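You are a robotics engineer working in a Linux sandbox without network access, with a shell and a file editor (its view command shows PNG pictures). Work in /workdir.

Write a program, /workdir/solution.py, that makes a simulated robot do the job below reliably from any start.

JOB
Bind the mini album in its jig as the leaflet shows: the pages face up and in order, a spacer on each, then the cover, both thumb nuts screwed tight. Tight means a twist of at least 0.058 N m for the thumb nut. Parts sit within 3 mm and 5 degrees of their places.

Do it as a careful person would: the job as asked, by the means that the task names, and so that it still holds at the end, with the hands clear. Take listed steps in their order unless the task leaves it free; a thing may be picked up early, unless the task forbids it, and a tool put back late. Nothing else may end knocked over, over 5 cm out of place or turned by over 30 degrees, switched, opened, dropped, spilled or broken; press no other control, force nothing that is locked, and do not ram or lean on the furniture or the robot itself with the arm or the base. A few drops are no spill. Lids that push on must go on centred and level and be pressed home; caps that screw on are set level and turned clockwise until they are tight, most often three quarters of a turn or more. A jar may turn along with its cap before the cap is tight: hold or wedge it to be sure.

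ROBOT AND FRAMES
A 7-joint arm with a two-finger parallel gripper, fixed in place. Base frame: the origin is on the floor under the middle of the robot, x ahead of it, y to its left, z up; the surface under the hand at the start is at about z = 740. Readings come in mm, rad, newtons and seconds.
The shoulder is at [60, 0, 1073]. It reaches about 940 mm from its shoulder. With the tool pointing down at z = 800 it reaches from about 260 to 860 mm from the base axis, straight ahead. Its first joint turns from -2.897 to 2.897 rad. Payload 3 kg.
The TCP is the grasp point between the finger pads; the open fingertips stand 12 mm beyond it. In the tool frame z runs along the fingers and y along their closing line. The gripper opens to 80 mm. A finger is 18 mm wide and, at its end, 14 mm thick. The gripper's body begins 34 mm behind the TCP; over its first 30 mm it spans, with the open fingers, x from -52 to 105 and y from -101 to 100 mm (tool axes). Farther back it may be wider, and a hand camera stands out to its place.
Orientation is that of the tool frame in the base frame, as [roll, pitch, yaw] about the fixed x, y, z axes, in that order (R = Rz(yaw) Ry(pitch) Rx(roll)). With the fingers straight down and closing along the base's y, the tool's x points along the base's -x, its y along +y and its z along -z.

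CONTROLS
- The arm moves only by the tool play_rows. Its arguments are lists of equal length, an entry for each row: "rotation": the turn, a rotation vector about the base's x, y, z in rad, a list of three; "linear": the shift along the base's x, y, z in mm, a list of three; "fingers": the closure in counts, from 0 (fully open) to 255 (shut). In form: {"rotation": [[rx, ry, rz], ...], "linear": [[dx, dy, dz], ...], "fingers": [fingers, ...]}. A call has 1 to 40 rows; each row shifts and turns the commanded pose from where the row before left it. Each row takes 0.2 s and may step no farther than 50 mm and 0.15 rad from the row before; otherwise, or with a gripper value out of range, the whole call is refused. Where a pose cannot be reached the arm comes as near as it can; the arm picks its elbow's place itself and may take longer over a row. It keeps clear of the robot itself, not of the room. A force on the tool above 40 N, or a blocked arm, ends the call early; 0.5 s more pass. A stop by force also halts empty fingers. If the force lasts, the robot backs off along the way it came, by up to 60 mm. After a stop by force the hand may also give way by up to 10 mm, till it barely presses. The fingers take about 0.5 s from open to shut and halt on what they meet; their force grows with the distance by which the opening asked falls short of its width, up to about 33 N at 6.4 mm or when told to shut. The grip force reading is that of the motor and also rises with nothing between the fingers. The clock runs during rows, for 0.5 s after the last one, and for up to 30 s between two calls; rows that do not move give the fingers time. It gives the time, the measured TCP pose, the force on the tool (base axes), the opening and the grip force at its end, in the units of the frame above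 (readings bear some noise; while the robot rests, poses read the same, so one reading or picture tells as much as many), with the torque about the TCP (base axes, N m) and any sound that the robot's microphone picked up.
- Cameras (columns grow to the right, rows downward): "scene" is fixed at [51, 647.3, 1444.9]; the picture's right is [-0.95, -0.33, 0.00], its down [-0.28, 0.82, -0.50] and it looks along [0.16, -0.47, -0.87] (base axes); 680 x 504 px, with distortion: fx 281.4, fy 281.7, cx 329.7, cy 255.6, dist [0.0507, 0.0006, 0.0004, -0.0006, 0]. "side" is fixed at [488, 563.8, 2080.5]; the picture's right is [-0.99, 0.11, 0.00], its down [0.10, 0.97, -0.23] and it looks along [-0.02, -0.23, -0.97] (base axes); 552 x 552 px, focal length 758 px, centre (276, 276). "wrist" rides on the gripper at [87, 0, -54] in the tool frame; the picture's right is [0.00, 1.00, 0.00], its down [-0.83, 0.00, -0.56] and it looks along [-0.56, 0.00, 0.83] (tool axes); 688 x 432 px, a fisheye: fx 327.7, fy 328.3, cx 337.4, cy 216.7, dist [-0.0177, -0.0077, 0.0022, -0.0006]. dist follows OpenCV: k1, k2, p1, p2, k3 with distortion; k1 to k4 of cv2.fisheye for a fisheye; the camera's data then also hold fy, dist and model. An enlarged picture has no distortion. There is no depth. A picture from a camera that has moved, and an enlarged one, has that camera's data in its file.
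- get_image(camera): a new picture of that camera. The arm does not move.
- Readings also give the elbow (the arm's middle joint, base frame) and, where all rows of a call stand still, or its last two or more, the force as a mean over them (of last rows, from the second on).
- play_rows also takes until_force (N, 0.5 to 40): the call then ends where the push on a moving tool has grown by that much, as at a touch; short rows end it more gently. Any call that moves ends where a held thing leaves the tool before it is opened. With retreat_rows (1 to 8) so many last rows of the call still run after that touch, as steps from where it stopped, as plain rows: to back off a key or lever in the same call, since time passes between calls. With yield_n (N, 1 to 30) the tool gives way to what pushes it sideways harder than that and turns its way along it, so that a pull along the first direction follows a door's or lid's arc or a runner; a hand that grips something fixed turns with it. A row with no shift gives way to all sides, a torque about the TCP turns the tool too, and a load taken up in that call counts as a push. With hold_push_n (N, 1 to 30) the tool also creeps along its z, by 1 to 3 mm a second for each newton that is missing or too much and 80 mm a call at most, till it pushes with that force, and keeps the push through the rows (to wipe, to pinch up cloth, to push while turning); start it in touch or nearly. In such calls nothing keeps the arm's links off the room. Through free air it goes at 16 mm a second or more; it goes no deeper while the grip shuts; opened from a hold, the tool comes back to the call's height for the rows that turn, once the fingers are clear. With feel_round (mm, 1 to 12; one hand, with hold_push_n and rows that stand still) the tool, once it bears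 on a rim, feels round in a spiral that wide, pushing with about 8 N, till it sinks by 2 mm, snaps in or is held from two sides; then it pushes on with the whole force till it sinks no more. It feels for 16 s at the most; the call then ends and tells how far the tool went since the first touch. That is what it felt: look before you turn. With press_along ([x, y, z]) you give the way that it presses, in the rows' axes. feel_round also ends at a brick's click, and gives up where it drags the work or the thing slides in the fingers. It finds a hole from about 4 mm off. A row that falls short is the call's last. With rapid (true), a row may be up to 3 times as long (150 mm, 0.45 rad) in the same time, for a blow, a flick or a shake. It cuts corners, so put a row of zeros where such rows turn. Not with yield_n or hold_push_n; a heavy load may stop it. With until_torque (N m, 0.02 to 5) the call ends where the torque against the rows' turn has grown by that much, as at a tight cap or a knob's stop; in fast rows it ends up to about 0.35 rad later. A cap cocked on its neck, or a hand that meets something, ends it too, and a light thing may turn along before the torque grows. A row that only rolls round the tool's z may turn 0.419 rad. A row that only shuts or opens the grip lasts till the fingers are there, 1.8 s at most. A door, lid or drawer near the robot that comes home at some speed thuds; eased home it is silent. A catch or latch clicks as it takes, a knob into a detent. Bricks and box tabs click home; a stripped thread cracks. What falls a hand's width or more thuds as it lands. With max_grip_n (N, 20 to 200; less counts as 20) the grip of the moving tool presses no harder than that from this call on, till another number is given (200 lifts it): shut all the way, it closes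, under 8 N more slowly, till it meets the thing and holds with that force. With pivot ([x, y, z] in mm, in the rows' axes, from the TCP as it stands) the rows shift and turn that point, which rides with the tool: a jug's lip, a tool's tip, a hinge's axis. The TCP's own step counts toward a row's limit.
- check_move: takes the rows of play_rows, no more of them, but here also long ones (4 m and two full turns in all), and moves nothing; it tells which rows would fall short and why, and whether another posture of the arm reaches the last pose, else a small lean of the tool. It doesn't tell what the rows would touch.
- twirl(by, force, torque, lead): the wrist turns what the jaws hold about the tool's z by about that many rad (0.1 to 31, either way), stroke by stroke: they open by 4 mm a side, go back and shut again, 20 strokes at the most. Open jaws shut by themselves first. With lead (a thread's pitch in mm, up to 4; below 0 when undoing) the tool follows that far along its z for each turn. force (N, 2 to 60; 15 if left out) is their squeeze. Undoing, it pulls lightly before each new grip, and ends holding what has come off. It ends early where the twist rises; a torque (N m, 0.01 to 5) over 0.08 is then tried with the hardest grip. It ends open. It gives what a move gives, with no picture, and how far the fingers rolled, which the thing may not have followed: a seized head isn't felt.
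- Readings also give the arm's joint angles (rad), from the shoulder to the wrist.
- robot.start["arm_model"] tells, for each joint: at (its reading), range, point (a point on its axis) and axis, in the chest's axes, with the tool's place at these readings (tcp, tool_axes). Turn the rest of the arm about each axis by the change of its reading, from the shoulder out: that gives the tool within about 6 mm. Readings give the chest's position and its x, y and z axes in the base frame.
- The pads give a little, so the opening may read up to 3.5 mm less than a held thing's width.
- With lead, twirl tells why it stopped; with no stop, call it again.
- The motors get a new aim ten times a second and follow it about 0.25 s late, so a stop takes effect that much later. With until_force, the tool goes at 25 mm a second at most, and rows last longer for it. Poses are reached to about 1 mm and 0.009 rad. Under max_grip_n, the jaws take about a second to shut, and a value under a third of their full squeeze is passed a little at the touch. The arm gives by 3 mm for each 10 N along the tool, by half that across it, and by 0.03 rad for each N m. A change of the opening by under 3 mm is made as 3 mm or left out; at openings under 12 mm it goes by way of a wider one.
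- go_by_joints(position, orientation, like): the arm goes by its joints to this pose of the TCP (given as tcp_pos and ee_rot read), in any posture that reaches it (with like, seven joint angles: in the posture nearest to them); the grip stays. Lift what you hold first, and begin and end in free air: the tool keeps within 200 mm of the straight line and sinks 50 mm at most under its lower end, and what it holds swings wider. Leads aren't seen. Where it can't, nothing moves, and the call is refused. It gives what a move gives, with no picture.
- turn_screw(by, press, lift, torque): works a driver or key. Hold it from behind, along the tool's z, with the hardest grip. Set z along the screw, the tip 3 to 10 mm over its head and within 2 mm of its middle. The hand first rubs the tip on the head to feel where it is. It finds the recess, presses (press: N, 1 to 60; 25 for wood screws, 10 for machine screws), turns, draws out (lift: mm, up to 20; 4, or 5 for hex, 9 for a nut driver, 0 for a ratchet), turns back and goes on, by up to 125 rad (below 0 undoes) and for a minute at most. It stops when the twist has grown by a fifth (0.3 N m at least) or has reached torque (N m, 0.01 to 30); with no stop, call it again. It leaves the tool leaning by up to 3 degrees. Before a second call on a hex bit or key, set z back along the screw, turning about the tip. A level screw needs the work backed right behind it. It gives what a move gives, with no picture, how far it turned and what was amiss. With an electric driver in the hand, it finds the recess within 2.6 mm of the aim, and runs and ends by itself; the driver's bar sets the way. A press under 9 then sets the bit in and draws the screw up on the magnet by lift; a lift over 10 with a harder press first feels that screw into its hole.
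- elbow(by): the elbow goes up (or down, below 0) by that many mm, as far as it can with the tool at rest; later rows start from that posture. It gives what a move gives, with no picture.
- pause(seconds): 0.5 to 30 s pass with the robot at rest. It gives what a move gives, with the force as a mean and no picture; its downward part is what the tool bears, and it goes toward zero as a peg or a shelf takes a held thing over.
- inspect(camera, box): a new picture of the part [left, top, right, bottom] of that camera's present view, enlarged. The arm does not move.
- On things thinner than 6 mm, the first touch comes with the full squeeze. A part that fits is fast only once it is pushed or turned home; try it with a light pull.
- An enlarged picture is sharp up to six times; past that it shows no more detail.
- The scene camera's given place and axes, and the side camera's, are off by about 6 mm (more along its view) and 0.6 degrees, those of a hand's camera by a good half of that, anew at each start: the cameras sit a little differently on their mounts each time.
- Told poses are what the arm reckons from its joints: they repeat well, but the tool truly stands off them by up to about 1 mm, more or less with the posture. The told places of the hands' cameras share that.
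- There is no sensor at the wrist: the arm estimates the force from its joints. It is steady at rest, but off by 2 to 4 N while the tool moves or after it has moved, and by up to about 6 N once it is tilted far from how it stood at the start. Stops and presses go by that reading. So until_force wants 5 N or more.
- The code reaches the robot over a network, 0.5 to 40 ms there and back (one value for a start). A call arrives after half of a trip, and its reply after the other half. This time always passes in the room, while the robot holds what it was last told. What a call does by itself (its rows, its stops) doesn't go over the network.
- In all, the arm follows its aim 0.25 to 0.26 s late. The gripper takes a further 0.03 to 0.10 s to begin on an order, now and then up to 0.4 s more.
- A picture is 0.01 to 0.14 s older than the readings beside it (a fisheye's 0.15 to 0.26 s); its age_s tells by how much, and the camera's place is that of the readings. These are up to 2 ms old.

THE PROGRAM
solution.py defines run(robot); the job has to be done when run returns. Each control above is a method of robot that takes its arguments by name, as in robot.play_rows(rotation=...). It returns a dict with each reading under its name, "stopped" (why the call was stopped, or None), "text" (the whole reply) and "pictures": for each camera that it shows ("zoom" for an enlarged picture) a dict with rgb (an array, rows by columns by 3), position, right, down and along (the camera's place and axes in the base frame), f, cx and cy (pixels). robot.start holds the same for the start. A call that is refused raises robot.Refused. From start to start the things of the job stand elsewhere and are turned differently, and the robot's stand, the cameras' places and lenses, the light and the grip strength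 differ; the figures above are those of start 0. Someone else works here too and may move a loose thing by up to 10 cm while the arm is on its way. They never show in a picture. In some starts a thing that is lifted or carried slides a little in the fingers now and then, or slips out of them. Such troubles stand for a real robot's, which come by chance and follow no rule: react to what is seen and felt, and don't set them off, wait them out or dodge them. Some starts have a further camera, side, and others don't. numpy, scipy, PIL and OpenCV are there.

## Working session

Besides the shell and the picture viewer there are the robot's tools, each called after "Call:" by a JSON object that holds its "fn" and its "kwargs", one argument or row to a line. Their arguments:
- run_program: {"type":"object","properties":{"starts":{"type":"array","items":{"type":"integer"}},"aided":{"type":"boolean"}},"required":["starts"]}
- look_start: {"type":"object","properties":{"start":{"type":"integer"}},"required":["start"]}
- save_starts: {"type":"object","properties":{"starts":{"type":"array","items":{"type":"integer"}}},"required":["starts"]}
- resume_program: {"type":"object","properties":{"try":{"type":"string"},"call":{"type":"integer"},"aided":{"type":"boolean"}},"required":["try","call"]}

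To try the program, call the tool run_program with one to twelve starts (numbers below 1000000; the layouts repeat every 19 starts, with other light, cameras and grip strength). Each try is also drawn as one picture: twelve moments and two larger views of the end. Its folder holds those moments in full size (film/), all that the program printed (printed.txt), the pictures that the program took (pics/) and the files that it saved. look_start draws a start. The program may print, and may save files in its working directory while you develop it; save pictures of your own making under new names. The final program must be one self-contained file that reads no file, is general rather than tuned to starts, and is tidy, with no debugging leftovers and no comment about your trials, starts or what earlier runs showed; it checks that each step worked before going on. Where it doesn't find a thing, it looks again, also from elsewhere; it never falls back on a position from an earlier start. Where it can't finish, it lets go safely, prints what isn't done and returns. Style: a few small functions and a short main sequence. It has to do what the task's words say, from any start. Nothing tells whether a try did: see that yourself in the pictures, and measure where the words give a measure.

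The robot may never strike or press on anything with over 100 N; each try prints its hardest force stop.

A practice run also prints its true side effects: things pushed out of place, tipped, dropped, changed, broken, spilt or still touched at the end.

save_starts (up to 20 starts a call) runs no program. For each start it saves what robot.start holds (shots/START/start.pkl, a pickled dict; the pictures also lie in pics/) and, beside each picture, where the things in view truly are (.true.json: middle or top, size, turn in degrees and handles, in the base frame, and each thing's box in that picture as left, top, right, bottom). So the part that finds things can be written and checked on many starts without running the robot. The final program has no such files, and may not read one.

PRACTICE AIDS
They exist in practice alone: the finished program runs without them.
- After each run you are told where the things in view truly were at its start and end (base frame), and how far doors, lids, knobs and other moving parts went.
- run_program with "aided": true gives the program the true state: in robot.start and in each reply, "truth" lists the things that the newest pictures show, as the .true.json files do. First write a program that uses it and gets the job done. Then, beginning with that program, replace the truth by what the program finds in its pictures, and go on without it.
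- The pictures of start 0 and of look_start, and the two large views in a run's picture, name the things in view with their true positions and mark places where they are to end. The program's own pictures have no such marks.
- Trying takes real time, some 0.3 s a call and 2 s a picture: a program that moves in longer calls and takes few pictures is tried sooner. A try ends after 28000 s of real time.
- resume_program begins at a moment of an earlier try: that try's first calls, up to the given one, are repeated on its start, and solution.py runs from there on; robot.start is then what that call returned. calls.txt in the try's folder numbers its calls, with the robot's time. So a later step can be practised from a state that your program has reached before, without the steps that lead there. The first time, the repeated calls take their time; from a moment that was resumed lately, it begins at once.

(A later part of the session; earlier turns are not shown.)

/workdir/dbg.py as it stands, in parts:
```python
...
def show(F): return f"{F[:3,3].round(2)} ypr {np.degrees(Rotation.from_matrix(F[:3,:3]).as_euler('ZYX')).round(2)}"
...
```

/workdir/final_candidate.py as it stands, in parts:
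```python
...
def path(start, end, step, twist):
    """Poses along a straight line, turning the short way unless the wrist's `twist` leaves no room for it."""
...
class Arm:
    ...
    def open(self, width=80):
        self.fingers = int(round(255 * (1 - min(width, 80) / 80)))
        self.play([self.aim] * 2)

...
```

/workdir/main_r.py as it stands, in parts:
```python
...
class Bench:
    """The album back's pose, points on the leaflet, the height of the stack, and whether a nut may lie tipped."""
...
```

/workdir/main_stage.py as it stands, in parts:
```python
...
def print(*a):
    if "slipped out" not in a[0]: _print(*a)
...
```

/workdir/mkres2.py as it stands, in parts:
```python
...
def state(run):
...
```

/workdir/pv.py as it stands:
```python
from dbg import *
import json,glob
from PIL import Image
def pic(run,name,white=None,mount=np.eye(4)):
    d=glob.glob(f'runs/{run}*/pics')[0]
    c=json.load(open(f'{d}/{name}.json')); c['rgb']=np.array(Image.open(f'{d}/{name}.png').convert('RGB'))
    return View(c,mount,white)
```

View /workdir/v/a.png

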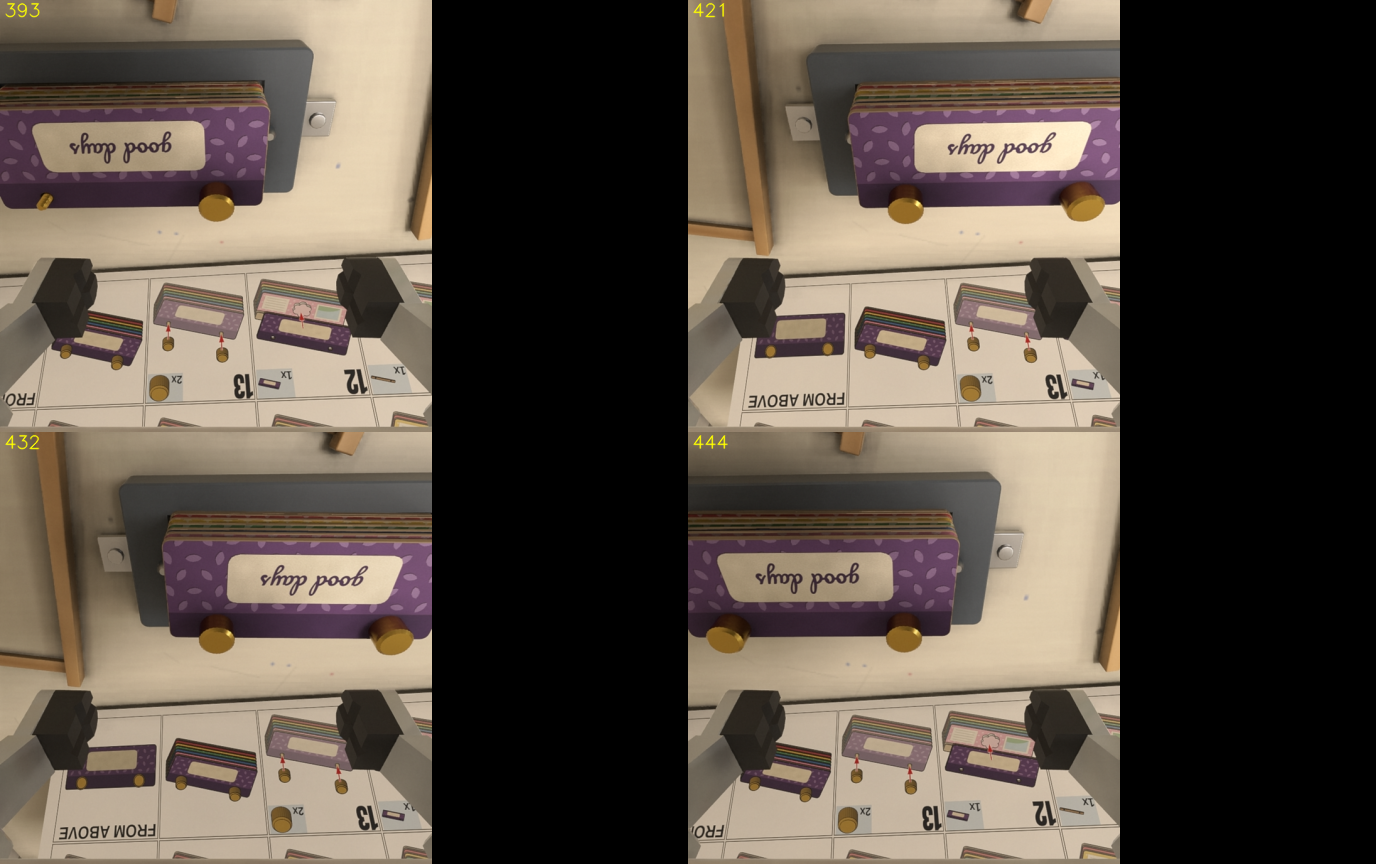

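```bash
cd /workdir && cat > t269.py <<'E'
from mkres2 import *
for run in sys.argv[1:]:
    st=state(run); d=glob.glob(f'runs/{run}*/pics')[0]
    names=[os.path.basename(f)[:-4] for f in sorted(glob.glob(d+'/*zoom.png'))][-9:]
    b=Bench(st['album'],st['leaflet'],30)
    for n in names:
        v=pic(run,n,st['white'],st['mount'])
        seat=b.seat(COVER)
        f,s=fit(COVER,v,seat,LOOSE,WIDE)
        if s>0.4: print(run,n,round(s,2),show(inverse(seat)@f))
E
python t269.py 074_start269 074_start268 074_start270
```

```text
074_start269 371_zoom 0.87 [ 1.   -0.26 -2.19] ypr [-0.12 -0.44 -0.26]
074_start269 373_zoom 0.89 [ 1.04 -0.3  -2.37] ypr [-0.12 -0.43 -0.31]
074_start269 379_zoom 0.62 [ 1.23 -1.45 -2.37] ypr [-0.11 -0.24  0.12]
074_start269 393_zoom 0.7 [ 0.66 -0.36 -1.36] ypr [ 0.02 -0.22 -0.75]
074_start269 406_zoom 0.46 [ 1.18  0.51 -1.75] ypr [ 0.19 -0.03 -0.52]
074_start269 421_zoom 0.65 [ 0.23 -0.14  0.56] ypr [ 0.29 -0.01 -3.38]
074_start269 432_zoom 0.65 [0.14 0.35 0.61] ypr [-1.27  0.03 -3.43]
074_start269 444_zoom 0.64 [ 0.79 -2.14 -0.11] ypr [-0.67 -0.11 -3.29]
074_start268 352_zoom 0.61 [ 1.89 -0.27 -1.32] ypr [-0.01 -0.19  0.07]
074_start268 365_zoom 0.71 [ 0.82  0.84 -0.56] ypr [-0.16 -0.57 -0.79]
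074_start268 369_zoom 0.56 [ 0.65 -1.94  1.32] ypr [ 0.47  0.01 -0.46]
074_start268 387_zoom 0.48 [ 1.76  0.11 -1.31] ypr [ 0.13  0.18 -0.91]
074_start268 400_zoom 0.67 [ 0.15 -0.17 -0.09] ypr [-0.06 -0.15 -0.98]
074_start268 412_zoom 0.64 [ 0.19  0.68 -0.46] ypr [ 0.14 -0.53 -0.83]
074_start268 423_zoom 0.67 [-0.4   0.26 -0.17] ypr [ 0.34 -0.12 -1.03]
074_start270 318_zoom 0.91 [ 1.22 -1.08 -0.36] ypr [-0.02 -0.23  0.14]
074_start270 324_zoom 0.91 [ 0.11 -0.47 -0.97] ypr [-0.13 -0.18 -0.73]
074_start270 335_zoom 0.67 [ 1.22 -0.91 -1.24] ypr [ 0.02 -0.19  0.06]
074_start270 349_zoom 0.69 [ 0.5   0.58 -0.59] ypr [ 0.06 -0.19 -0.75]
074_start270 360_zoom 0.46 [ 0.92 -0.21 -1.2 ] ypr [ 0.18  0.   -0.59]
074_start270 374_zoom 0.67 [ 0.39 -0.06 -0.33] ypr [ 0.16 -0.02 -0.85]
074_start270 386_zoom 0.65 [ 0.45  0.28 -0.86] ypr [-0.51 -0.18 -0.7 ]
```

```bash
cd /workdir && python - <<'E'
import glob,re
for f in sorted(glob.glob('runs/0[4-7]*/notes.txt')):
    L=open(f).read().split('\n')
    for i,l in enumerate(L):
        if ' hold ' in l:
            g=[float(x) for x in re.findall(r'\[([^\[\]]*)\]',l)[-1].split()]
            if len(g)==5 and min(g[1:])<3:
                print(f.split('/')[1],l[:170]); print('      ',' | '.join(x[:110] for x in L[i+1:i+3]))
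E
```

```text
044_start19 [38] hold -5.92 [-18.35 -79.28  -1.83] ypr [ 8.02 -0.04  0.05] lean 0.0 0.0 1.0 [ 7.8 -1.3 42.7 45.7 81.7]
       [39] close spacer strip 0.84 [489.39 284.63 756.91] ypr [-37.23   0.6   -0.44] | [39]   holes 1.2 1.3 [489.47 284.55 756.13] ypr [-36.98   0.     0.  ]
044_start20 [13] hold -0.89 [  0.97 -13.36   2.14] ypr [0.09 0.   0.02] lean 0.0 -21.0 1.0 [-1.3  2.7 13.6 16.7 85.6]
       [14] close heart page 1.0 [586.01 284.1  761.14] ypr [-44.94  -0.01  -0.19] | [14] at grip [0.3 0.5 1.9] [-2.3, -1.3, 5.4]
044_start20 [61] hold -0.7 [-29.03 -65.47  -4.09] ypr [1.87 0.02 0.01] lean 0.0 0.0 1.0 [-4.5 -3.6 34.4 37.4 79.4]
       [61] STOP stopped in row 37: the force on the tool changed by as much as was asked; the commanded po [525.2, 2 | [61] touch [0.3 0.4 1.6] [-1.3, -0.6, 0.3]
044_start20 [62] hold -4.11 [-28.64 -90.41  -1.41] ypr [1.9  0.01 0.01] lean 0.0 0.0 1.0 [19.6  2.7 42.3 40.1 82.1]
       [63] close spacer strip 0.86 [510.84 250.33 755.8 ] ypr [-42.91  -0.06  -0.02] | [63]   holes 1.3 0.8 [510.54 250.63 756.4 ] ypr [-42.92   0.     0.  ]
044_start20 [66] hold -2.55 [-28.35 -89.93  -1.96] ypr [1.92 0.01 0.01] lean 0.0 0.0 -1.0 [19.1  2.2 43.7 39.5 81.5]
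       [66] STOP stopped in row 37: the force on the tool changed by as much as was asked; the commanded po [513.8, 2 | [66] touch [ 0.2 -0.1 -0.2] [-2.5, -0.4, 0.7]
044_start20 [72] hold -3.56 [-27.93 -90.51  -1.89] ypr [2.1  0.01 0.01] lean 0.0 -14.0 1.0 [20.   2.8 42.7 40.8 81.6]
       [73] close spacer strip 0.84 [511.22 249.96 755.8 ] ypr [-42.85  -0.01  -0.1 ] | [73]   holes 1.0 0.8 [510.71 250.08 756.33] ypr [-42.67   0.     0.  ]
044_start22 [48] hold -4.86 [  6.19 -79.62  -1.66] ypr [-16.67  -0.03   0.09] lean 0.0 0.0 1.0 [ 6.6 -1.  36.9 39.9 81.9]
       [49] close spacer strip 0.83 [218.76 447.7  756.82] ypr [-16.62   0.57   0.13] | [49]   holes 1.1 0.9 [218.22 447.79 757.14] ypr [-16.68   0.     0.  ]
044_start24 [64] hold -4.9 [ -8.8  -78.08  -1.61] ypr [12.87  0.06  0.11] lean 0.0 0.0 1.0 [ 6.4 -0.9 31.4 34.  82. ]
       [65] close spacer strip 0.84 [391.09 315.41 755.88] ypr [-31.92  -0.19  -0.58] | [65]   holes 2.2 0.6 [391.06 315.57 756.3 ] ypr [-31.79   0.     0.  ]
044_start3 [80] hold -4.9 [  5.45 -80.55  -1.37] ypr [-16.99   0.02   0.03] lean 0.0 0.0 1.0 [ 7.4 -0.8 29.7 28.2 82.2]
       [81] close spacer strip 0.86 [219.29 447.71 756.53] ypr [-16.54   0.18   0.01] | [81]   holes 1.2 0.9 [218.71 447.83 757.06] ypr [-16.45   0.     0.  ]
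044_start3 [83] hold -12.77 [  5.25 -80.08  -2.98] ypr [-16.74   0.02   0.03] lean 0.0 0.0 1.0 [ 7.1 -2.4 29.4 26.6 80.6]
       [83] STOP stopped in row 36: the force on the tool changed by as much as was asked; the commanded po [218.5, 4 | [83] touch [0.  0.2 0.5] [-0.7, 0.9, 0.6]
044_start9 [78] hold -3.59 [  5.51 -71.19  -1.97] ypr [-10.57   0.04   0.05] lean 0.0 21.0 -1.0 [ 3.4 -1.4 26.6 27.6 81.6]
       [79] close spacer strip 0.89 [ 204.39 -441.97  754.14] ypr [-145.63    0.56   -0.03] | [79]   holes 1.6 2.2 [ 203.82 -442.71  755.63] ypr [-145.48    0.      0.  ]
045_start26 [34] hold -5.83 [-31.97 -83.93  -2.63] ypr [16.33  0.05  0.1 ] lean 0.0 0.0 1.0 [10.4 -2.  41.9 44.9 80.9]
       [35] close spacer strip 0.87 [370.15 327.33 756.27] ypr [-28.43   0.11   0.03] | [35]   holes 2.2 0.8 [369.77 327.48 756.85] ypr [-28.1   0.    0. ]
046_start214 [44] hold -4.78 [ -9.27 -77.74  -2.08] ypr [12.85 -0.04  0.08] lean 0.0 0.0 1.0 [ 6.  -1.4 36.5 39.5 81.6]
       [45] close spacer strip 0.87 [390.97 316.1  756.03] ypr [-32.15   0.13  -0.4 ] | [45]   holes 1.3 0.3 [391.16 316.08 755.94] ypr [-31.89   0.     0.  ]
046_start221 [94] hold 4.74 [164.12 198.95  -8.32] ypr [165.13  -0.04   0.01] lean 0.25 0.0 0.9999999999999999 [11.9  8.1 -5.3  3.8 13.2]
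       [95] close thumb nut 1.0 [712.05 388.57 750.32] ypr [120.   0.  -0.] | [95] at grip [0.3 0.  0.1] [1.7, 1.2, -0.3]
050_start231 [33] hold -6.32 [  6.69 -80.83  -0.6 ] ypr [-16.57   0.02   0.1 ] lean 0.0 0.0 1.0 [ 7.5  0.1 44.  47.  83.1]
       [34] close spacer strip 0.86 [218.44 447.7  755.78] ypr [-16.54  -0.17  -0.13] | [34]   holes 2.3 1.3 [217.82 447.78 756.79] ypr [-16.57   0.     0.  ]
051_start210 [72] hold -1.48 [-29.25 -65.9   -2.62] ypr [1.84 0.05 0.04] lean 0.0 0.0 1.0 [-4.1 -2.1 24.5 26.9 80.9]
       [72] STOP stopped in row 36: the force on the tool changed by as much as was asked; the commanded po [524.5, 2 | [72] touch [-0.  -0.4 -0. ] [0.9, -0.9, 0.3]
051_start211 [72] hold -1.49 [-35.42 -67.47  -3.53] ypr [ 3.87  0.02 -0.01] lean 0.0 0.0 1.0 [-2.6 -3.  24.  26.  79.9]
       [72] STOP stopped in row 36: the force on the tool changed by as much as was asked; the commanded po [448.9, 2 | [72] touch [0.3 0.  1.3] [-0.2, -0.7, 1.8]
051_start214 [58] hold -5.01 [ -9.38 -77.88  -0.86] ypr [12.58 -0.02  0.09] lean 0.0 0.0 1.0 [ 6.2 -0.2 31.7 34.7 82.8]
       [59] close spacer strip 0.86 [390.91 315.86 756.03] ypr [-32.1    0.11   0.14] | [59]   holes 2.6 0.3 [391.03 315.81 755.95] ypr [-31.8   0.    0. ]
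051_start216 [48] hold -4.57 [-32.58 -84.16  -2.48] ypr [16.71  0.01  0.05] lean 0.0 0.0 1.0 [10.4 -1.9 36.  39.1 81. ]
       [49] close spacer strip 0.86 [370.3  327.78 756.34] ypr [-28.42  -0.    -0.1 ] | [49]   holes 1.1 0.5 [370.2  328.14 756.57] ypr [-28.22   0.     0.  ]
052_start210 [73] hold -1.52 [-29.59 -65.78  -2.16] ypr [1.73 0.05 0.05] lean 0.0 0.0 1.0 [-4.2 -1.6 24.4 27.4 81.3]
       [73] STOP stopped in row 37: the force on the tool changed by as much as was asked; the commanded po [524.6, 2 | [73] touch [ 0.2  0.5 -0.4] [0.0, -1.2, 0.8]
052_start210 [74] hold -2.66 [-28.34 -90.32  -1.92] ypr [1.96 0.04 0.05] lean 0.0 0.0 1.0 [19.5  2.6 42.2 35.3 81.6]
       [75] close spacer strip 0.86 [509.89 248.83 756.3 ] ypr [-43.31   0.06  -0.29] | [75]   holes 1.3 0.5 [509.55 249.09 756.45] ypr [-43.23   0.     0.  ]
052_start211 [72] hold -1.44 [-35.63 -67.31  -3.66] ypr [ 3.64 -0.   -0.01] lean 0.0 0.0 1.0 [-2.8 -3.2 24.  25.8 79.8]
       [72] STOP stopped in row 35: the force on the tool changed by as much as was asked; the commanded po [449.1, 2 | [72] touch [0.5 0.1 1.4] [-0.2, -1.0, 2.3]
052_start211 [110] hold -0.46 [-61.76 -77.16  -8.42] ypr [29.96 -0.   -0.01] lean 0.0 0.0 1.0 [ 3.1  2.1 13.1 20.8 73.1]
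       [110] STOP stopped in row 35: the force on the tool changed by as much as was asked; the commanded po [424.7,  | [110] touch [ 0.1 -0.3  2.2] [0.7, -0.4, 1.1]
052_start211 [111] hold -1.59 [-52.12 -92.89  -8.43] ypr [-0.04 -0.   -0.01] lean 0.0 0.0 1.0 [18.9  2.1 46.1 38.9 73.1]
       [112] close thumb nut 0.94 [422.7  264.13 750.54] ypr [-45.  -0.   0.] | [112] STOP stopped in row 21: the force on the tool changed by as much as was asked; the commanded po [423.4, 
052_start214 [77] hold -5.65 [ -9.52 -77.52  -0.48] ypr [12.66 -0.02  0.08] lean 0.0 0.0 1.0 [ 5.8  0.2 30.1 29.1 83.2]
       [78] close spacer strip 0.86 [390.87 315.97 755.95] ypr [-32.08   0.07   0.43] | [78]   holes 2.9 0.1 [390.9  315.96 756.03] ypr [-32.01   0.     0.  ]
052_start221 [105] hold 5.44 [164.13 199.67  -8.32] ypr [-179.8    -0.03   -0.01] lean 0.25 0.0 0.9999999999999999 [14.2 11.  -7.2  3.1 11.8]
       [106] close thumb nut 1.0 [711.9  388.37 750.35] ypr [135.   0.  -0.] | [106] at grip [ 0.4 -0.1  0.3] [0.9, 2.2, 0.6]
052_start222 [77] hold -3.29 [-15.87 -85.95   0.65] ypr [-0.96 -0.01  0.04] lean 0.0 0.0 1.0 [15.6  2.8 40.4 34.2 84.2]
       [78] close spacer strip 0.86 [380.52 315.53 756.14] ypr [-45.97   0.02   0.53] | [78]   holes 3.6 0.9 [380.01 315.88 756.7 ] ypr [-45.76   0.     0.  ]
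053_start211 [72] hold -1.58 [-35.89 -67.36  -3.12] ypr [ 3.67 -0.01  0.02] lean 0.0 0.0 1.0 [-2.7 -2.6 24.  26.4 80.4]
       [72] STOP stopped in row 35: the force on the tool changed by as much as was asked; the commanded po [449.1, 2 | [72] touch [0.4 0.4 0.6] [-0.5, -0.7, 2.1]
053_start211 [109] hold 3.66 [-79.37 -76.32  -8.4 ] ypr [104.82  -0.01  -0.02] lean 0.0 0.0 1.0 [12.8  2.1 13.1 34.4 73.1]
       [110] close thumb nut 0.98 [415.29 295.6  750.38] ypr [60. -0. -0.] | [110] STOP stopped in row 22: the force on the tool changed by as much as was asked; the commanded po [415.8, 
053_start211 [115] hold 1.73 [-78.53 -76.66  -8.4 ] ypr [134.82  -0.    -0.02] lean 0.0 0.0 1.0 [ 3.2 -1.9 23.7 22.9 73.1]
       [116] close thumb nut 0.73 [415.21 295.56 750.39] ypr [90. -0. -0.] | [116] STOP stopped in row 22: the force on the tool changed by as much as was asked; the commanded po [415.9, 
053_start211 [117] hold 0.91 [-78.15 -76.    -8.42] ypr [74.83 -0.02 -0.01] lean 0.25 0.0 0.9999999999999999 [14.3 16.4 -0.8 37.4 48. ]
       [118] close thumb nut 0.85 [415.26 295.44 750.37] ypr [30. -0. -0.] | [118] STOP stopped in row 21: the force on the tool changed by as much as was asked; the commanded po [417.2, 
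053_start220 [30] hold -5.59 [-56.2  -79.69  -2.37] ypr [7.4  0.02 0.  ] lean 0.0 0.0 1.0 [ 8.  -1.9 42.1 48.  81.1]
       [31] close spacer strip 0.86 [ 448.66 -156.9   756.22] ypr [-82.5   -0.05  -0.37] | [31]   holes 1.2 0.4 [ 448.58 -156.72  756.43] ypr [-82.15   0.     0.  ]
053_start226 [62] hold -0.82 [-214.79   60.92   -3.09] ypr [-11.03   0.05   0.  ] lean 0.0 28.0 -1.0 [18.2  2.3 55.  28.  62. ]
       [63] close flower page 0.98 [450.54 594.94 752.87] ypr [-56.2    0.13  -0.24] | [63] at grip [ 0.2 -0.2 -0. ] [0.0, -0.3, 0.3]
053_start227 [16] hold -5.9 [ 25.44 -91.83   0.53] ypr [ 3.87 -0.07  0.09] lean 0.0 0.0 1.0 [20.1  2.8 52.4 54.1 84.1]
       [17] close spacer strip 0.83 [511.37 245.42 756.86] ypr [-41.99   0.4   -0.02] | [17]   holes 2.8 0.6 [511.01 245.79 756.91] ypr [-41.93   0.     0.  ]
054_start211 [74] hold -1.4 [-34.81 -67.22  -3.81] ypr [3.71 0.04 0.04] lean 0.0 0.0 1.0 [-2.8 -3.3 23.9 25.7 79.7]
       [74] STOP stopped in row 36: the force on the tool changed by as much as was asked; the commanded po [449.1, 2 | [74] touch [-0.   0.5  1.5] [-0.1, -0.3, 2.3]
054_start211 [92] hold -4.27 [-76.48 -79.26  -8.06] ypr [-0.1   0.04  0.04] lean 0.0 0.0 1.0 [ 5.2  2.5 34.3 25.3 73.4]
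       [93] close thumb nut 0.96 [414.76 292.26 750.56] ypr [-45.  -0.   0.] | [93] STOP stopped in row 21: the force on the tool changed by as much as was asked; the commanded po [414.7, 2
054_start211 [94] hold -6.44 [-79.1  -78.13  -8.04] ypr [179.9   -0.04  -0.04] lean 0.0 0.0 1.0 [ 4.1  2.5 33.2 24.2 73.4]
       [95] close thumb nut 0.54 [414.87 292.14 750.47] ypr [135.  -0.  -0.] | [95] at grip [0.  0.3 0.1] [0.6, -1.1, 1.1]
054_start214 [59] hold -4.69 [ -9.47 -77.62  -2.41] ypr [12.62 -0.03  0.09] lean 0.0 0.0 1.0 [ 5.9 -1.8 31.  33.2 81.2]
       [60] close spacer strip 0.87 [391.4  315.74 755.6 ] ypr [-32.09  -0.08  -0.05] | [60]   holes 0.7 0.9 [391.06 316.2  756.27] ypr [-32.01   0.     0.  ]
054_start216 [92] hold -2.45 [ 31.42 -57.85  -8.38] ypr [90.15 -0.06  0.02] lean 0.12 -4.0 1.0 [ 6.4  7.4  2.4 28.4 62.8]
       [93] close thumb nut 0.0 [434.07 302.78 750.49] ypr [45.  0.  0.] | [93] at grip [0.2 0.4 0.4] [0.0, 0.3, 2.1]
057_start235 [23] hold -13.19 [-32.13 -85.14  -2.42] ypr [16.14 -0.04  0.01] lean 0.0 -14.0 1.0 [14.4  1.5 48.1 51.1 81.1]
       [24] close spacer strip 0.74 [369.91 328.35 756.44] ypr [-28.55   0.17   0.08] | [24]   holes 1.7 1.6 [370.82 327.99 755.34] ypr [-28.47   0.     0.  ]
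057_start235 [43] hold -5.35 [-14.19 -56.95  -7.12] ypr [ 0.86 -0.04  0.02] lean 0.0 0.0 1.0 [-5.8  1.5 37.4 40.4 76.4]
       [43] STOP stopped in row 34: the force on the tool changed by as much as was asked; the commanded po [400.5, 3 | [43] touch [0.3 0.8 4.1] [0.2, -1.1, 0.2]
057_start237 [93] hold -13.07 [  5.62 -70.     1.88] ypr [-12.34   0.07   0.01] lean 0.0 0.0 1.0 [-0.7  2.4 34.4 37.4 85.4]
       [94] close spacer strip 0.77 [ 205.78 -442.53  758.24] ypr [-146.96    1.12    0.5 ] | [94]   holes 4.4 2.2 [ 205.78 -442.32  756.94] ypr [-146.68    0.      0.  ]
057_start244 [70] hold -2.17 [ -7.56 -82.3   -2.04] ypr [ 9.56 -0.05  0.09] lean 0.0 0.0 -1.0 [ 9.7 -1.4 37.8 39.5 81.6]
       [71] close spacer strip 1.0 [565.27 278.57 745.36] ypr [-35.42  -1.04  -0.01] | [71]   holes 12.9 2.2 [564.88 278.83 743.98] ypr [-35.34   0.     0.  ]
057_start244 [72] hold -3.46 [-12.44 -81.47   0.53] ypr [9.88 6.69 0.03] lean 0.0 -14.0 1.0 [11.4  2.4 34.9 39.2 74.8]
       [72] touch [ -0.1  -0.3 -12.5] [-0.5, -0.5, 0.8] | [72] slid 8.3 [-0.3, -2.3, 0.6]
057_start244 [73] hold -2.99 [-12.24 -81.86  -6.09] ypr [  7.52 -11.21   0.19] lean 0.0 21.0 -1.0 [ 7.3  2.8 37.6 36.9 73.5]
       [74] close spacer strip 0.99 [565.76 279.11 745.85] ypr [-35.44  -1.38  -0.08] | [74]   holes 17.7 2.9 [565.23 279.51 744.1 ] ypr [-35.53   0.     0.  ]
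057_start244 [80] hold -7.03 [ -5.63 -82.97   0.33] ypr [ 8.66 -5.83  0.  ] lean 0.0 0.0 1.0 [10.9 -0.7 41.  40.3 80.9]
       [81] close spacer strip 0.73 [565.23 279.47 746.05] ypr [-35.44  -1.6   -0.9 ] | [81] at grip [0.2 0.4 1.3] [-3.1, -1.2, 3.9]
058_start235 [16] hold -12.17 [-32.46 -84.5   -2.63] ypr [16.57 -0.    0.08] lean 0.0 -14.0 1.0 [13.6  2.4 47.9 50.9 81. ]
       [17] close spacer strip 0.8 [370.   328.25 756.28] ypr [-28.32   0.2   -0.13] | [17]   holes 1.5 1.2 [370.44 328.14 755.33] ypr [-28.24   0.     0.  ]
058_start237 [149] hold 0.34 [ -5.48 -62.43 -15.91] ypr [-0.26  0.07  0.03] lean 0.0 0.0 1.0 [-6.4 -0.4 17.4 13.6 67.6]
       [149] STOP stopped in row 35: the force on the tool changed by as much as was asked; the commanded po [214.1,  | [149] touch [ 0.3 -0.2  2. ] [-1.5, -1.5, 0.2]
058_start237 [150] hold -1.64 [ -5.5  -87.32 -14.13] ypr [-1.32  0.07  0.03] lean 0.0 0.0 1.0 [16.8  1.4 41.5 31.8 69.4]
       [151] close spacer strip 0.99 [ 200.23 -423.04  746.06] ypr [-136.38    0.85    0.32] | [151]   holes 0.9 3.0 [ 199.52 -423.63  743.91] ypr [-136.53    0.      0.  ]
058_start237 [155] hold -4.88 [ -6.55 -87.77  -5.62] ypr [-1.    4.88  0.14] lean 0.0 -14.0 1.0 [17.1  2.4 41.9 32.9 73.5]
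       [156] close spacer strip 0.95 [ 200.73 -422.61  748.23] ypr [-136.42    1.86   -0.11] | [156]   holes 12.3 5.4 [ 199.74 -423.51  744.47] ypr [-136.38    0.      0.  ]
058_start237 [162] hold -7.86 [  0.34 -73.65  -4.19] ypr [3.87 4.53 0.1 ] lean 0.0 -14.0 1.0 [ 3.9  0.7 24.8 24.6 75. ]
       [163] close spacer strip 0.98 [ 205.07 -439.04  745.82] ypr [-131.6     0.92   -0.47] | [163]   holes 14.6 3.0 [ 204.33 -439.84  743.71] ypr [-131.49    0.      0.  ]
058_start238 [24] hold -8.32 [  1.69  96.18 -12.04] ypr [ 3.4  -0.01  0.01] lean 0.0 0.0 1.0 [24.5 -0.1 41.7 39.9 58. ]
       [25] close spacer strip 0.99 [ 625.28 -163.48  744.65] ypr [-86.19   0.7    0.1 ] | [25]   holes 2.9 1.7 [ 625.2  -163.7   743.54] ypr [-86.1   0.    0. ]
058_start238 [51] hold -5.4 [ -9.46 -65.94 -12.25] ypr [ 4.37 -0.01  0.01] lean 0.0 0.0 1.0 [-4.1  0.3 32.3 35.3 71.3]
       [51] STOP stopped in row 33: the force on the tool changed by as much as was asked; the commanded po [457.7, - | [51] touch [0.  0.  5.7] [1.5, 1.4, 0.1]
059_start236 [35] hold -6.4 [-17.25 -88.55  -2.5 ] ypr [22.09 -0.04  0.09] lean 0.0 0.0 1.0 [13.7  0.9 42.1 45.1 81.2]
       [36] close spacer strip 0.84 [554.29 278.13 756.82] ypr [-22.97   0.5    0.37] | [36]   holes 1.2 0.8 [554.3  278.45 756.51] ypr [-22.95   0.     0.  ]
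< truncated lines 109-145 >
...3_start229 [52] hold -13.02 [-10.74 -84.14   0.13] ypr [ 2.8   0.   -0.01] lean 0.0 0.0 1.0 [13.3  1.4 42.6 41.6 83.6]
       [53] close spacer strip 0.79 [527.5  242.95 757.59] ypr [-41.82   0.57   0.67] | [53]   holes 3.9 1.8 [527.88 242.68 756.28] ypr [-41.87   0.     0.  ]
063_start229 [55] hold -7.83 [-29.48 -66.02  -2.8 ] ypr [ 2.08  0.01 -0.01] lean 0.0 0.0 1.0 [-4.  -2.3 35.7 38.7 80.7]
       [55] STOP stopped in row 36: the force on the tool changed by as much as was asked; the commanded po [524.1, 2 | [55] touch [-0.4  0.5  0.4] [0.1, 1.4, 1.4]
063_start229 [85] hold -3.35 [-14.4  -87.19  -1.26] ypr [10.89  0.01 -0.01] lean 0.0 0.0 1.0 [13.7  1.8 35.2 34.2 82.2]
       [86] close spacer strip 0.88 [523.1  241.63 756.5 ] ypr [-33.86  -0.2    0.19] | [86]   holes 1.8 0.7 [523.05 241.93 756.9 ] ypr [-33.97   0.     0.  ]
063_start229 [87] hold -1.78 [-13.65 -87.82  -0.86] ypr [10.72  0.01 -0.01] lean 0.0 0.0 -1.0 [14.6  2.6 38.  34.6 82.6]
       [88] close spacer strip 0.91 [523.37 241.6  755.71] ypr [-33.93   0.21   0.  ] | [88]   holes 3.4 0.6 [522.89 241.89 755.85] ypr [-33.84   0.     0.  ]
063_start229 [89] hold -2.06 [-14.39 -86.54  -2.1 ] ypr [10.8 -0.  -0. ] lean 0.0 -14.0 1.0 [15.9  1.2 34.4 35.4 81.4]
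       [89] STOP stopped in row 36: the force on the tool changed by as much as was asked; the commanded po [521.4, 2 | [89] touch [ 0.3 -0.6 -0.3] [-0.6, 1.4, 1.2]
063_start229 [90] hold 0.54 [-31.24 -68.42  -2.95] ypr [12.13  0.01 -0.01] lean 0.0 0.0 1.0 [-2.3 -2.5 29.5 32.5 80.5]
       [90] STOP stopped in row 36: the force on the tool changed by as much as was asked; the commanded po [522.2, 2 | [90] touch [0.2 0.5 0.5] [-0.5, 0.9, 0.6]
063_start229 [106] hold -12.5 [-31.45 -74.78  -1.44] ypr [17.24  0.01 -0.01] lean 0.0 0.0 1.0 [ 3.1 -0.9 31.1 34.1 82. ]
       [107] close spacer strip 0.75 [519.82 262.78 757.28] ypr [-27.39   0.28   0.28] | [107]   holes 2.6 1.8 [520.6  262.6  755.94] ypr [-27.64   0.     0.  ]
063_start229 [110] hold -9.41 [ -2.49 -84.29  -1.78] ypr [19.78  0.01 -0.  ] lean 0.0 0.0 1.0 [11.   2.5 34.7 33.7 81.7]
       [111] close spacer strip 0.85 [533.29 235.06 757.12] ypr [-25.05   0.26   0.16] | [111]   holes 1.6 0.7 [533.24 235.52 756.81] ypr [-25.06   0.     0.  ]
063_start229 [113] hold -9.44 [ -2.77 -83.95  -0.95] ypr [19.13  0.01 -0.01] lean 0.0 0.0 -1.0 [10.8  2.1 35.5 34.5 82.5]
       [114] close spacer strip 0.81 [533.38 234.98 755.04] ypr [-25.4    0.31   0.33] | [114]   holes 2.7 0.9 [533.38 234.93 755.69] ypr [-25.19   0.     0.  ]
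063_start229 [115] hold -10.39 [-31.58 -68.32   0.85] ypr [11.74  0.01 -0.01] lean 0.0 0.0 -1.0 [-2.5  1.3 33.3 36.3 84.3]
       [115] STOP stopped in row 39: the force on the tool changed by as much as was asked; the commanded po [522.0,  | [115] touch [ 0.1 -0.4 -3.1] [0.7, 0.3, 1.3]
063_start229 [127] hold -1.86 [-32.88 -67.31  -2.07] ypr [10.92  0.01 -0.01] lean 0.0 0.0 1.0 [-2.7 -1.6 24.4 27.4 81.4]
       [127] STOP stopped in row 36: the force on the tool changed by as much as was asked; the commanded po [522.5,  | [127] touch [ 0.6  0.2 -0.2] [0.9, 0.7, 3.5]
063_start229 [133] hold -3.49 [  0.66 -64.75 -14.2 ] ypr [-14.6   -0.5   -0.04] lean 0.0 -14.0 1.0 [-5.5  1.  16.  15.1 68.6]
       [133] STOP stopped in row 27: the force on the tool changed by as much as was asked; the commanded po [546.6,  | [133] touch [ 0.3  0.3 13.7] [-0.2, 1.5, 0.6]
063_start230 [88] hold -1.37 [-34.29 -66.49  -3.23] ypr [ 3.72 -0.    0.01] lean 0.0 0.0 1.0 [-3.5 -2.7 23.3 26.3 80.3]
       [88] STOP stopped in row 35: the force on the tool changed by as much as was asked; the commanded po [449.7, 2 | [88] touch [ 0.3 -0.2  1. ] [-1.7, 0.8, 0.3]
063_start230 [89] hold -2.16 [-33.84 -90.89  -0.49] ypr [ 3.88 -0.    0.01] lean 0.0 0.0 1.0 [19.2  2.9 40.1 34.9 83. ]
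       [90] close spacer strip 0.86 [434.47 253.69 756.32] ypr [-41.07  -0.01  -0.38] | [90]   holes 2.1 0.5 [434.25 253.77 756.38] ypr [-40.69   0.     0.  ]
063_start231 [42] hold -6.02 [  7.58 -80.82  -2.27] ypr [-16.33   0.03   0.07] lean 0.0 0.0 1.0 [ 8.1 -1.7 42.3 45.3 81.3]
       [43] close spacer strip 0.86 [218.93 447.45 755.46] ypr [-16.65  -0.29   0.03] | [43]   holes 1.8 2.2 [217.71 447.69 757.02] ypr [-16.58   0.     0.  ]
063_start232 [27] hold -9.64 [ 3.05 68.03 -7.65] ypr [6.12 9.04 0.71] lean 0.0 0.0 1.0 [-2.5 -0.6 26.8 14.2 64.6]
       [27] STOP stopped in row 4: the force on the tool changed by as much as was asked; the commanded pos [576.1, 3 | [27] touch [ 0.5  0.2 -6.9] [0.9, 0.0, 0.1]
063_start232 [102] hold 8.11 [ -1.21  89.47 -12.74] ypr [2.66 0.04 0.09] lean 0.0 14.0 -1.0 [ 19.  -13.8  34.9  34.8  41.6]
       [102] STOP stopped in row 38: the force on the tool changed by as much as was asked; the commanded po [588.3,  | [102] touch [ 0.2  0.3 -1.4] [-0.1, 1.7, 2.8]
063_start232 [104] hold 6.34 [-2.22 88.3  -6.11] ypr [3.02 0.04 0.09] lean 0.0 28.0 -1.0 [ 18.6 -10.6  38.4  34.3  48.2]
       [104] STOP stopped in row 3: the force on the tool changed by as much as was asked; the commanded pos [586.5,  | [104] touch [ 0.   0.1 -8.1] [0.1, 0.6, 2.0]
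063_start232 [113] hold 5.26 [ 1.12 92.46 -2.67] ypr [2.51 0.04 0.09] lean 0.0 14.0 -1.0 [ 18.5 -11.   35.8  37.7  44.8]
       [114] close spacer strip 0.74 [591.23 362.65 746.94] ypr [-42.75   1.34  -1.04] | [114]   holes 13.0 3.5 [590.87 362.86 744.49] ypr [-42.78   0.     0.  ]
063_start233 [121] hold -0.25 [  7.7  -70.6  -13.24] ypr [ 7.   -0.02  0.1 ] lean 0.0 0.0 1.0 [ 0.2  2.3 17.7 20.3 70.4]
       [121] STOP stopped in row 32: the force on the tool changed by as much as was asked; the commanded po [402.8,  | [121] touch [-0.2  0.1  5.6] [-1.2, 0.3, 1.2]
063_start233 [122] hold 0.93 [  7.77 -70.75 -14.73] ypr [ 6.73 -0.02  0.1 ] lean 0.0 0.0 -1.0 [ 0.3  0.9 23.9 18.8 68.9]
       [122] STOP stopped in row 37: the force on the tool changed by as much as was asked; the commanded po [403.3,  | [122] touch [ 0.3  0.5 -1. ] [-1.2, 0.0, 2.1]
064_start228 [50] hold -10.32 [ 1.59 69.95 -8.11] ypr [-2.54 -9.31  0.69] lean 0.0 0.0 1.0 [-0.3  2.4 23.2 18.  61.3]
       [50] STOP stopped in row 40: the force on the tool changed by as much as was asked; the commanded po [613.9, 3 | [50] touch [ 0.5  0.1 -6.6] [-1.3, 0.5, -0.4]
064_start228 [51] hold -4.17 [-18.66 -80.73  -1.14] ypr [ 8.18 -0.02 -0.  ] lean 0.0 0.0 1.0 [ 9.1 -0.7 43.4 46.4 82.3]
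       [52] close spacer strip 0.77 [489.11 285.4  756.5 ] ypr [-37.05  -0.13   0.33] | [52]   holes 1.7 0.6 [489.34 285.35 756.04] ypr [-37.06   0.     0.  ]
064_start228 [107] hold -0.2 [ 5.91 72.17 -4.54] ypr [ 1.36 -0.03 -0.  ] lean 0.0 0.0 1.0 [ 2.   1.2 28.9 17.8 66. ]
       [107] STOP stopped in row 3: the force on the tool changed by as much as was asked; the commanded pos [616.7,  | [107] touch [ -0.    0.2 -10. ] [1.3, 1.0, -1.5]
064_start228 [108] hold -0.66 [ 2.86 75.88 -7.3 ] ypr [3.13 3.59 0.13] lean 0.0 0.0 -1.0 [ 5.4 -2.6 28.7 24.6 59.7]
       [108] STOP stopped in row 40: the force on the tool changed by as much as was asked; the commanded po [612.3,  | [108] touch [ 0.6  0.4 -7.3] [0.7, 0.8, 0.7]
064_start228 [109] hold -0.06 [  4.77  74.94 -13.22] ypr [ 2.76  2.56 -0.28] lean 0.0 -14.0 1.0 [ 3.8 -1.6 28.5 19.4 57.4]
       [110] close spacer strip 0.96 [614.96 380.96 745.19] ypr [-43.81   0.72   0.53] | [110]   holes 5.6 2.8 [616.04 380.36 743.2 ] ypr [-43.84   0.     0.  ]
064_start228 [130] hold -1.72 [ -0.37 -54.53 -13.29] ypr [0.88 4.18 0.05] lean 0.0 0.0 1.0 [-5.8  1.2 12.7 15.2 66.5]
       [130] STOP stopped in row 29: the force on the tool changed by as much as was asked; the commanded po [517.5,  | [130] touch [-0.1  0.2 13.4] [-0.9, 0.9, -0.3]
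064_start228 [139] hold 1.57 [ -0.41 -54.29 -11.17] ypr [-0.08 -0.03  0.01] lean 0.0 -14.0 1.0 [-6.   2.7 15.3 18.3 72.3]
       [139] STOP stopped in row 30: the force on the tool changed by as much as was asked; the commanded po [517.5,  | [139] touch [-0.2  0.6 11.1] [-1.1, 0.6, -1.5]
064_start231 [39] hold -5.99 [  6.25 -81.15  -2.59] ypr [-16.8    0.01   0.1 ] lean 0.0 0.0 1.0 [ 7.8 -1.6 42.  45.  81.1]
       [40] close spacer strip 0.86 [218.77 447.53 755.6 ] ypr [-16.36  -0.23   0.24] | [40]   holes 1.7 1.5 [218.15 447.49 756.74] ypr [-16.52   0.     0.  ]
064_start232 [22] hold -9.36 [ 2.12 65.86 -5.  ] ypr [ 4.74 10.35  1.04] lean 0.0 0.0 1.0 [-4.4  1.  23.7 17.4 67.4]
       [22] touch [ 0.   0.3 -9.6] [-1.4, -1.7, 4.2] | [22] slid 3.6 [-3.7, -3.9, 10.6]
071_start228 [48] hold -4.73 [-17.74 -80.31  -2.37] ypr [ 8.76 -0.    0.01] lean 0.0 0.0 1.0 [ 8.7 -1.9 42.1 45.1 81.1]
       [49] close spacer strip 0.79 [488.79 285.09 756.47] ypr [-36.63   0.07   0.58] | [49]   holes 0.9 0.5 [488.59 285.13 756.25] ypr [-36.34   0.     0.  ]
071_start228 [51] hold -9.94 [ 2.47 72.29 -5.89] ypr [-10.8   -7.8    0.79] lean 0.0 0.0 1.0 [ 1.3 -0.5 17.6 25.3 55.2]
       [51] STOP stopped in row 3: the force on the tool changed by as much as was asked; the commanded pos [615.5, 3 | [51] touch [ 0.4  0.1 -8.7] [-0.4, -0.8, -0.3]
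071_start228 [86] hold -3.7 [ 0.8  76.6  -6.92] ypr [-4.27  2.52  0.15] lean 0.0 -14.0 1.0 [ 6.6 -1.1 26.8 26.2 63.5]
       [87] close spacer strip 0.62 [616.09 385.64 751.46] ypr [-51.04   2.19   1.6 ] | [87]   holes 8.6 6.5 [616.85 384.37 746.81] ypr [-51.08   0.     0.  ]
071_start228 [91] hold -0.72 [  3.34  85.18 -11.93] ypr [-7.89  0.    0.  ] lean 0.0 14.0 -1.0 [11.2 -7.2 34.3 25.  52.2]
       [91] STOP stopped in row 38: the force on the tool changed by as much as was asked; the commanded po [619.5, 3 | [91] touch [ 0.5 -0.1 -2.6] [0.8, 1.4, -0.4]
071_start228 [92] hold -3.57 [  1.09  75.65 -14.95] ypr [-7.83  0.    0.  ] lean 0.0 14.0 -1.0 [ 2.8 -2.5 26.  15.3 57. ]
       [93] close spacer strip 0.97 [614.52 379.17 748.35] ypr [-52.61  -2.14  -0.36] | [93]   holes 1.4 6.7 [612.7  381.12 743.89] ypr [-52.67   0.     0.  ]
071_start228 [95] hold -3.42 [  0.48  71.8  -10.64] ypr [-9.35 -3.17  0.3 ] lean 0.0 28.0 -1.0 [-3.1 -1.9 20.8  9.6 60.2]
       [96] close spacer strip 0.95 [614.27 378.78 748.57] ypr [-52.74  -2.13  -2.38] | [96]   holes 8.1 6.7 [612.68 380.84 744.07] ypr [-52.65   0.     0.  ]
071_start229 [48] hold -6.01 [-50.52 -58.35   0.71] ypr [-1.9  -0.02  0.05] lean 0.0 0.0 -1.0 [-5.7  1.3 41.3 44.3 84.3]
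       [48] STOP stopped in row 34: the force on the tool changed by as much as was asked; the commanded po [499.9, 2 | [48] touch [-0.   0.5  3.7] [-1.3, -0.4, 3.5]
071_start229 [49] hold -4.63 [-50.84 -75.3   -2.71] ypr [-1.67  0.01 -0.01] lean 0.0 0.0 1.0 [-5.  -2.2 37.8 40.8 80.7]
       [50] close leaf page 0.89 [505.89 275.88 759.02] ypr [-46.39   0.99   3.77] | [50] STOP stopped in row 22: the force on the tool changed by as much as was asked; the commanded po [505.5, 2
071_start229 [51] hold -5.58 [-50.85 -76.09   0.31] ypr [-1.74  0.09  0.01] lean 0.0 0.0 -1.0 [-3.2  0.8 40.8 43.7 83.7]
       [52] close leaf page 0.92 [505.48 275.93 758.47] ypr [-46.38   0.71   4.03] | [52] STOP stopped in row 23: the force on the tool changed by as much as was asked; the commanded po [504.7, 2
071_start229 [53] hold -5.23 [-51.28 -76.07  -0.84] ypr [-1.71  0.05 -0.01] lean 0.0 -14.0 1.0 [-4.3 -0.4 39.6 46.6 82.6]
       [53] STOP stopped in row 36: the force on the tool changed by as much as was asked; the commanded po [487.5, 2 | [53] touch [0.6 0.4 2.8] [-0.7, 0.6, 2.3]
071_start231 [115] hold -1.95 [  7.58 -80.9   -1.92] ypr [-14.16  -0.01   0.1 ] lean 0.0 0.0 1.0 [ 8.  -1.3 34.6 33.7 81.7]
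       [116] close spacer strip 0.85 [219.67 447.09 755.67] ypr [-13.93  -0.31   0.03] | [116]   holes 1.3 1.7 [218.83 447.28 756.85] ypr [-13.86   0.     0.  ]
071_start231 [130] hold 0.59 [ -5.75 -73.3   -3.13] ypr [14.35 -0.14  0.13] lean 0.0 0.0 1.0 [-5.2 -2.5 26.7 28.5 80.5]
       [131] close flower page 0.99 [208.49 454.36 760.48] ypr [13.65 -3.9   6.96] | [131] STOP stopped in row 18: the force on the tool changed by as much as was asked; the commanded po [207.8, 
071_start231 [132] hold -1.28 [ -4.74 -73.46   1.74] ypr [13.41 -0.11  0.09] lean 0.0 -14.0 1.0 [-1.7  2.3 30.4 33.3 85.3]
       [132] STOP stopped in row 36: the force on the tool changed by as much as was asked; the commanded po [214.5,  | [132] touch [ 0.2 -0.1  1.6] [0.6, -1.4, 1.0]
071_start233 [45] hold -4.67 [ -8.53 -77.29  -2.54] ypr [12.75 -0.07  0.08] lean 0.0 0.0 1.0 [ 5.7 -1.9 36.1 39.  81.1]
       [46] close spacer strip 0.86 [390.88 315.66 755.86] ypr [-32.43   0.04   0.37] | [46]   holes 1.5 0.8 [390.44 316.05 756.37] ypr [-32.19   0.     0.  ]
073_start248 [76] hold -1.31 [-29.81 -66.05  -3.21] ypr [1.78 0.02 0.07] lean 0.0 0.0 1.0 [-3.9 -2.6 24.6 26.3 80.3]
       [76] STOP stopped in row 35: the force on the tool changed by as much as was asked; the commanded po [523.7, 2 | [76] touch [-0.2 -0.5  0.7] [-0.3, -0.3, -0.1]
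073_start248 [77] hold -2.22 [-28.09 -89.61  -0.34] ypr [1.82 0.02 0.06] lean 0.0 0.0 1.0 [18.9  1.9 41.7 34.7 83.2]
       [78] close spacer strip 0.86 [509.33 250.86 756.53] ypr [-43.14   0.4    0.28] | [78]   holes 3.4 0.6 [509.09 251.06 756.36] ypr [-42.97   0.     0.  ]
073_start252 [44] hold -5.08 [ -9.45 -78.18  -0.41] ypr [12.78 -0.03  0.02] lean 0.0 0.0 1.0 [ 6.4  0.1 38.1 41.1 83.1]
       [45] close spacer strip 0.86 [391.02 316.79 755.86] ypr [-32.33   0.09   0.16] | [45]   holes 2.8 0.3 [391.05 316.94 755.75] ypr [-32.16   0.     0.  ]
073_start258 [33] hold -5.62 [-56.56 -79.71  -2.23] ypr [7.44 0.05 0.06] lean 0.0 0.0 1.0 [ 7.9 -1.6 42.3 48.4 81.3]
       [34] close spacer strip 0.85 [ 447.72 -156.4   757.05] ypr [-82.39   0.38   0.14] | [34]   holes 1.2 1.1 [ 447.84 -156.57  756.28] ypr [-82.23   0.     0.  ]
075_start265 [1] hold 8.67 [266.25 164.59  -8.07] ypr [-104.9     0.02   -0.05] lean 0.4 0.0 1.0 [  3.3 -12.3  21.9  15.3  31.6]
       [1] STOP stopped in row 27: the force on the tool passed its limit at 40 N (the readings are from a [800.5, 19 | [2]   seen 0.64 1.0 True [266.07 165.19  -7.97] ypr [45.1   0.01  0.05]
075_start265 [2] hold 9.45 [266.07 165.19  -7.97] ypr [75.1  -0.02  0.05] lean 0.4 0.0 1.0 [  3.9 -12.8  21.6  20.7  31.1]
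       [3] close thumb nut 1.0 [863.18 258.03 750.45] ypr [30. -0. -0.] | [3] STOP stopped in row 19: the force on the tool changed by as much as was asked; the commanded po [857.1, 25
075_start265 [4] hold 11.79 [265.97 164.76  -8.04] ypr [-104.9     0.02   -0.05] lean 0.4 0.0 1.0 [  3.4 -12.4  21.6  15.   31.5]
       [4] STOP stopped in row 23: the force on the tool passed its limit at 40 N (the readings are from a [760.9, 16 | [5]   seen 0.69 1.0 True [266.33 165.62  -8.02] ypr [45.1   0.01  0.05]
075_start265 [6] hold 11.89 [265.35 164.98  -8.08] ypr [75.1  -0.02  0.05] lean 0.4 0.0 1.0 [  3.4 -12.4  20.9  20.8  31.5]
       [7] close thumb nut 1.0 [863.43 258.11 750.38] ypr [30. -0. -0.] | [7] STOP stopped in row 16: the force on the tool changed by as much as was asked; the commanded po [855.2, 25
```

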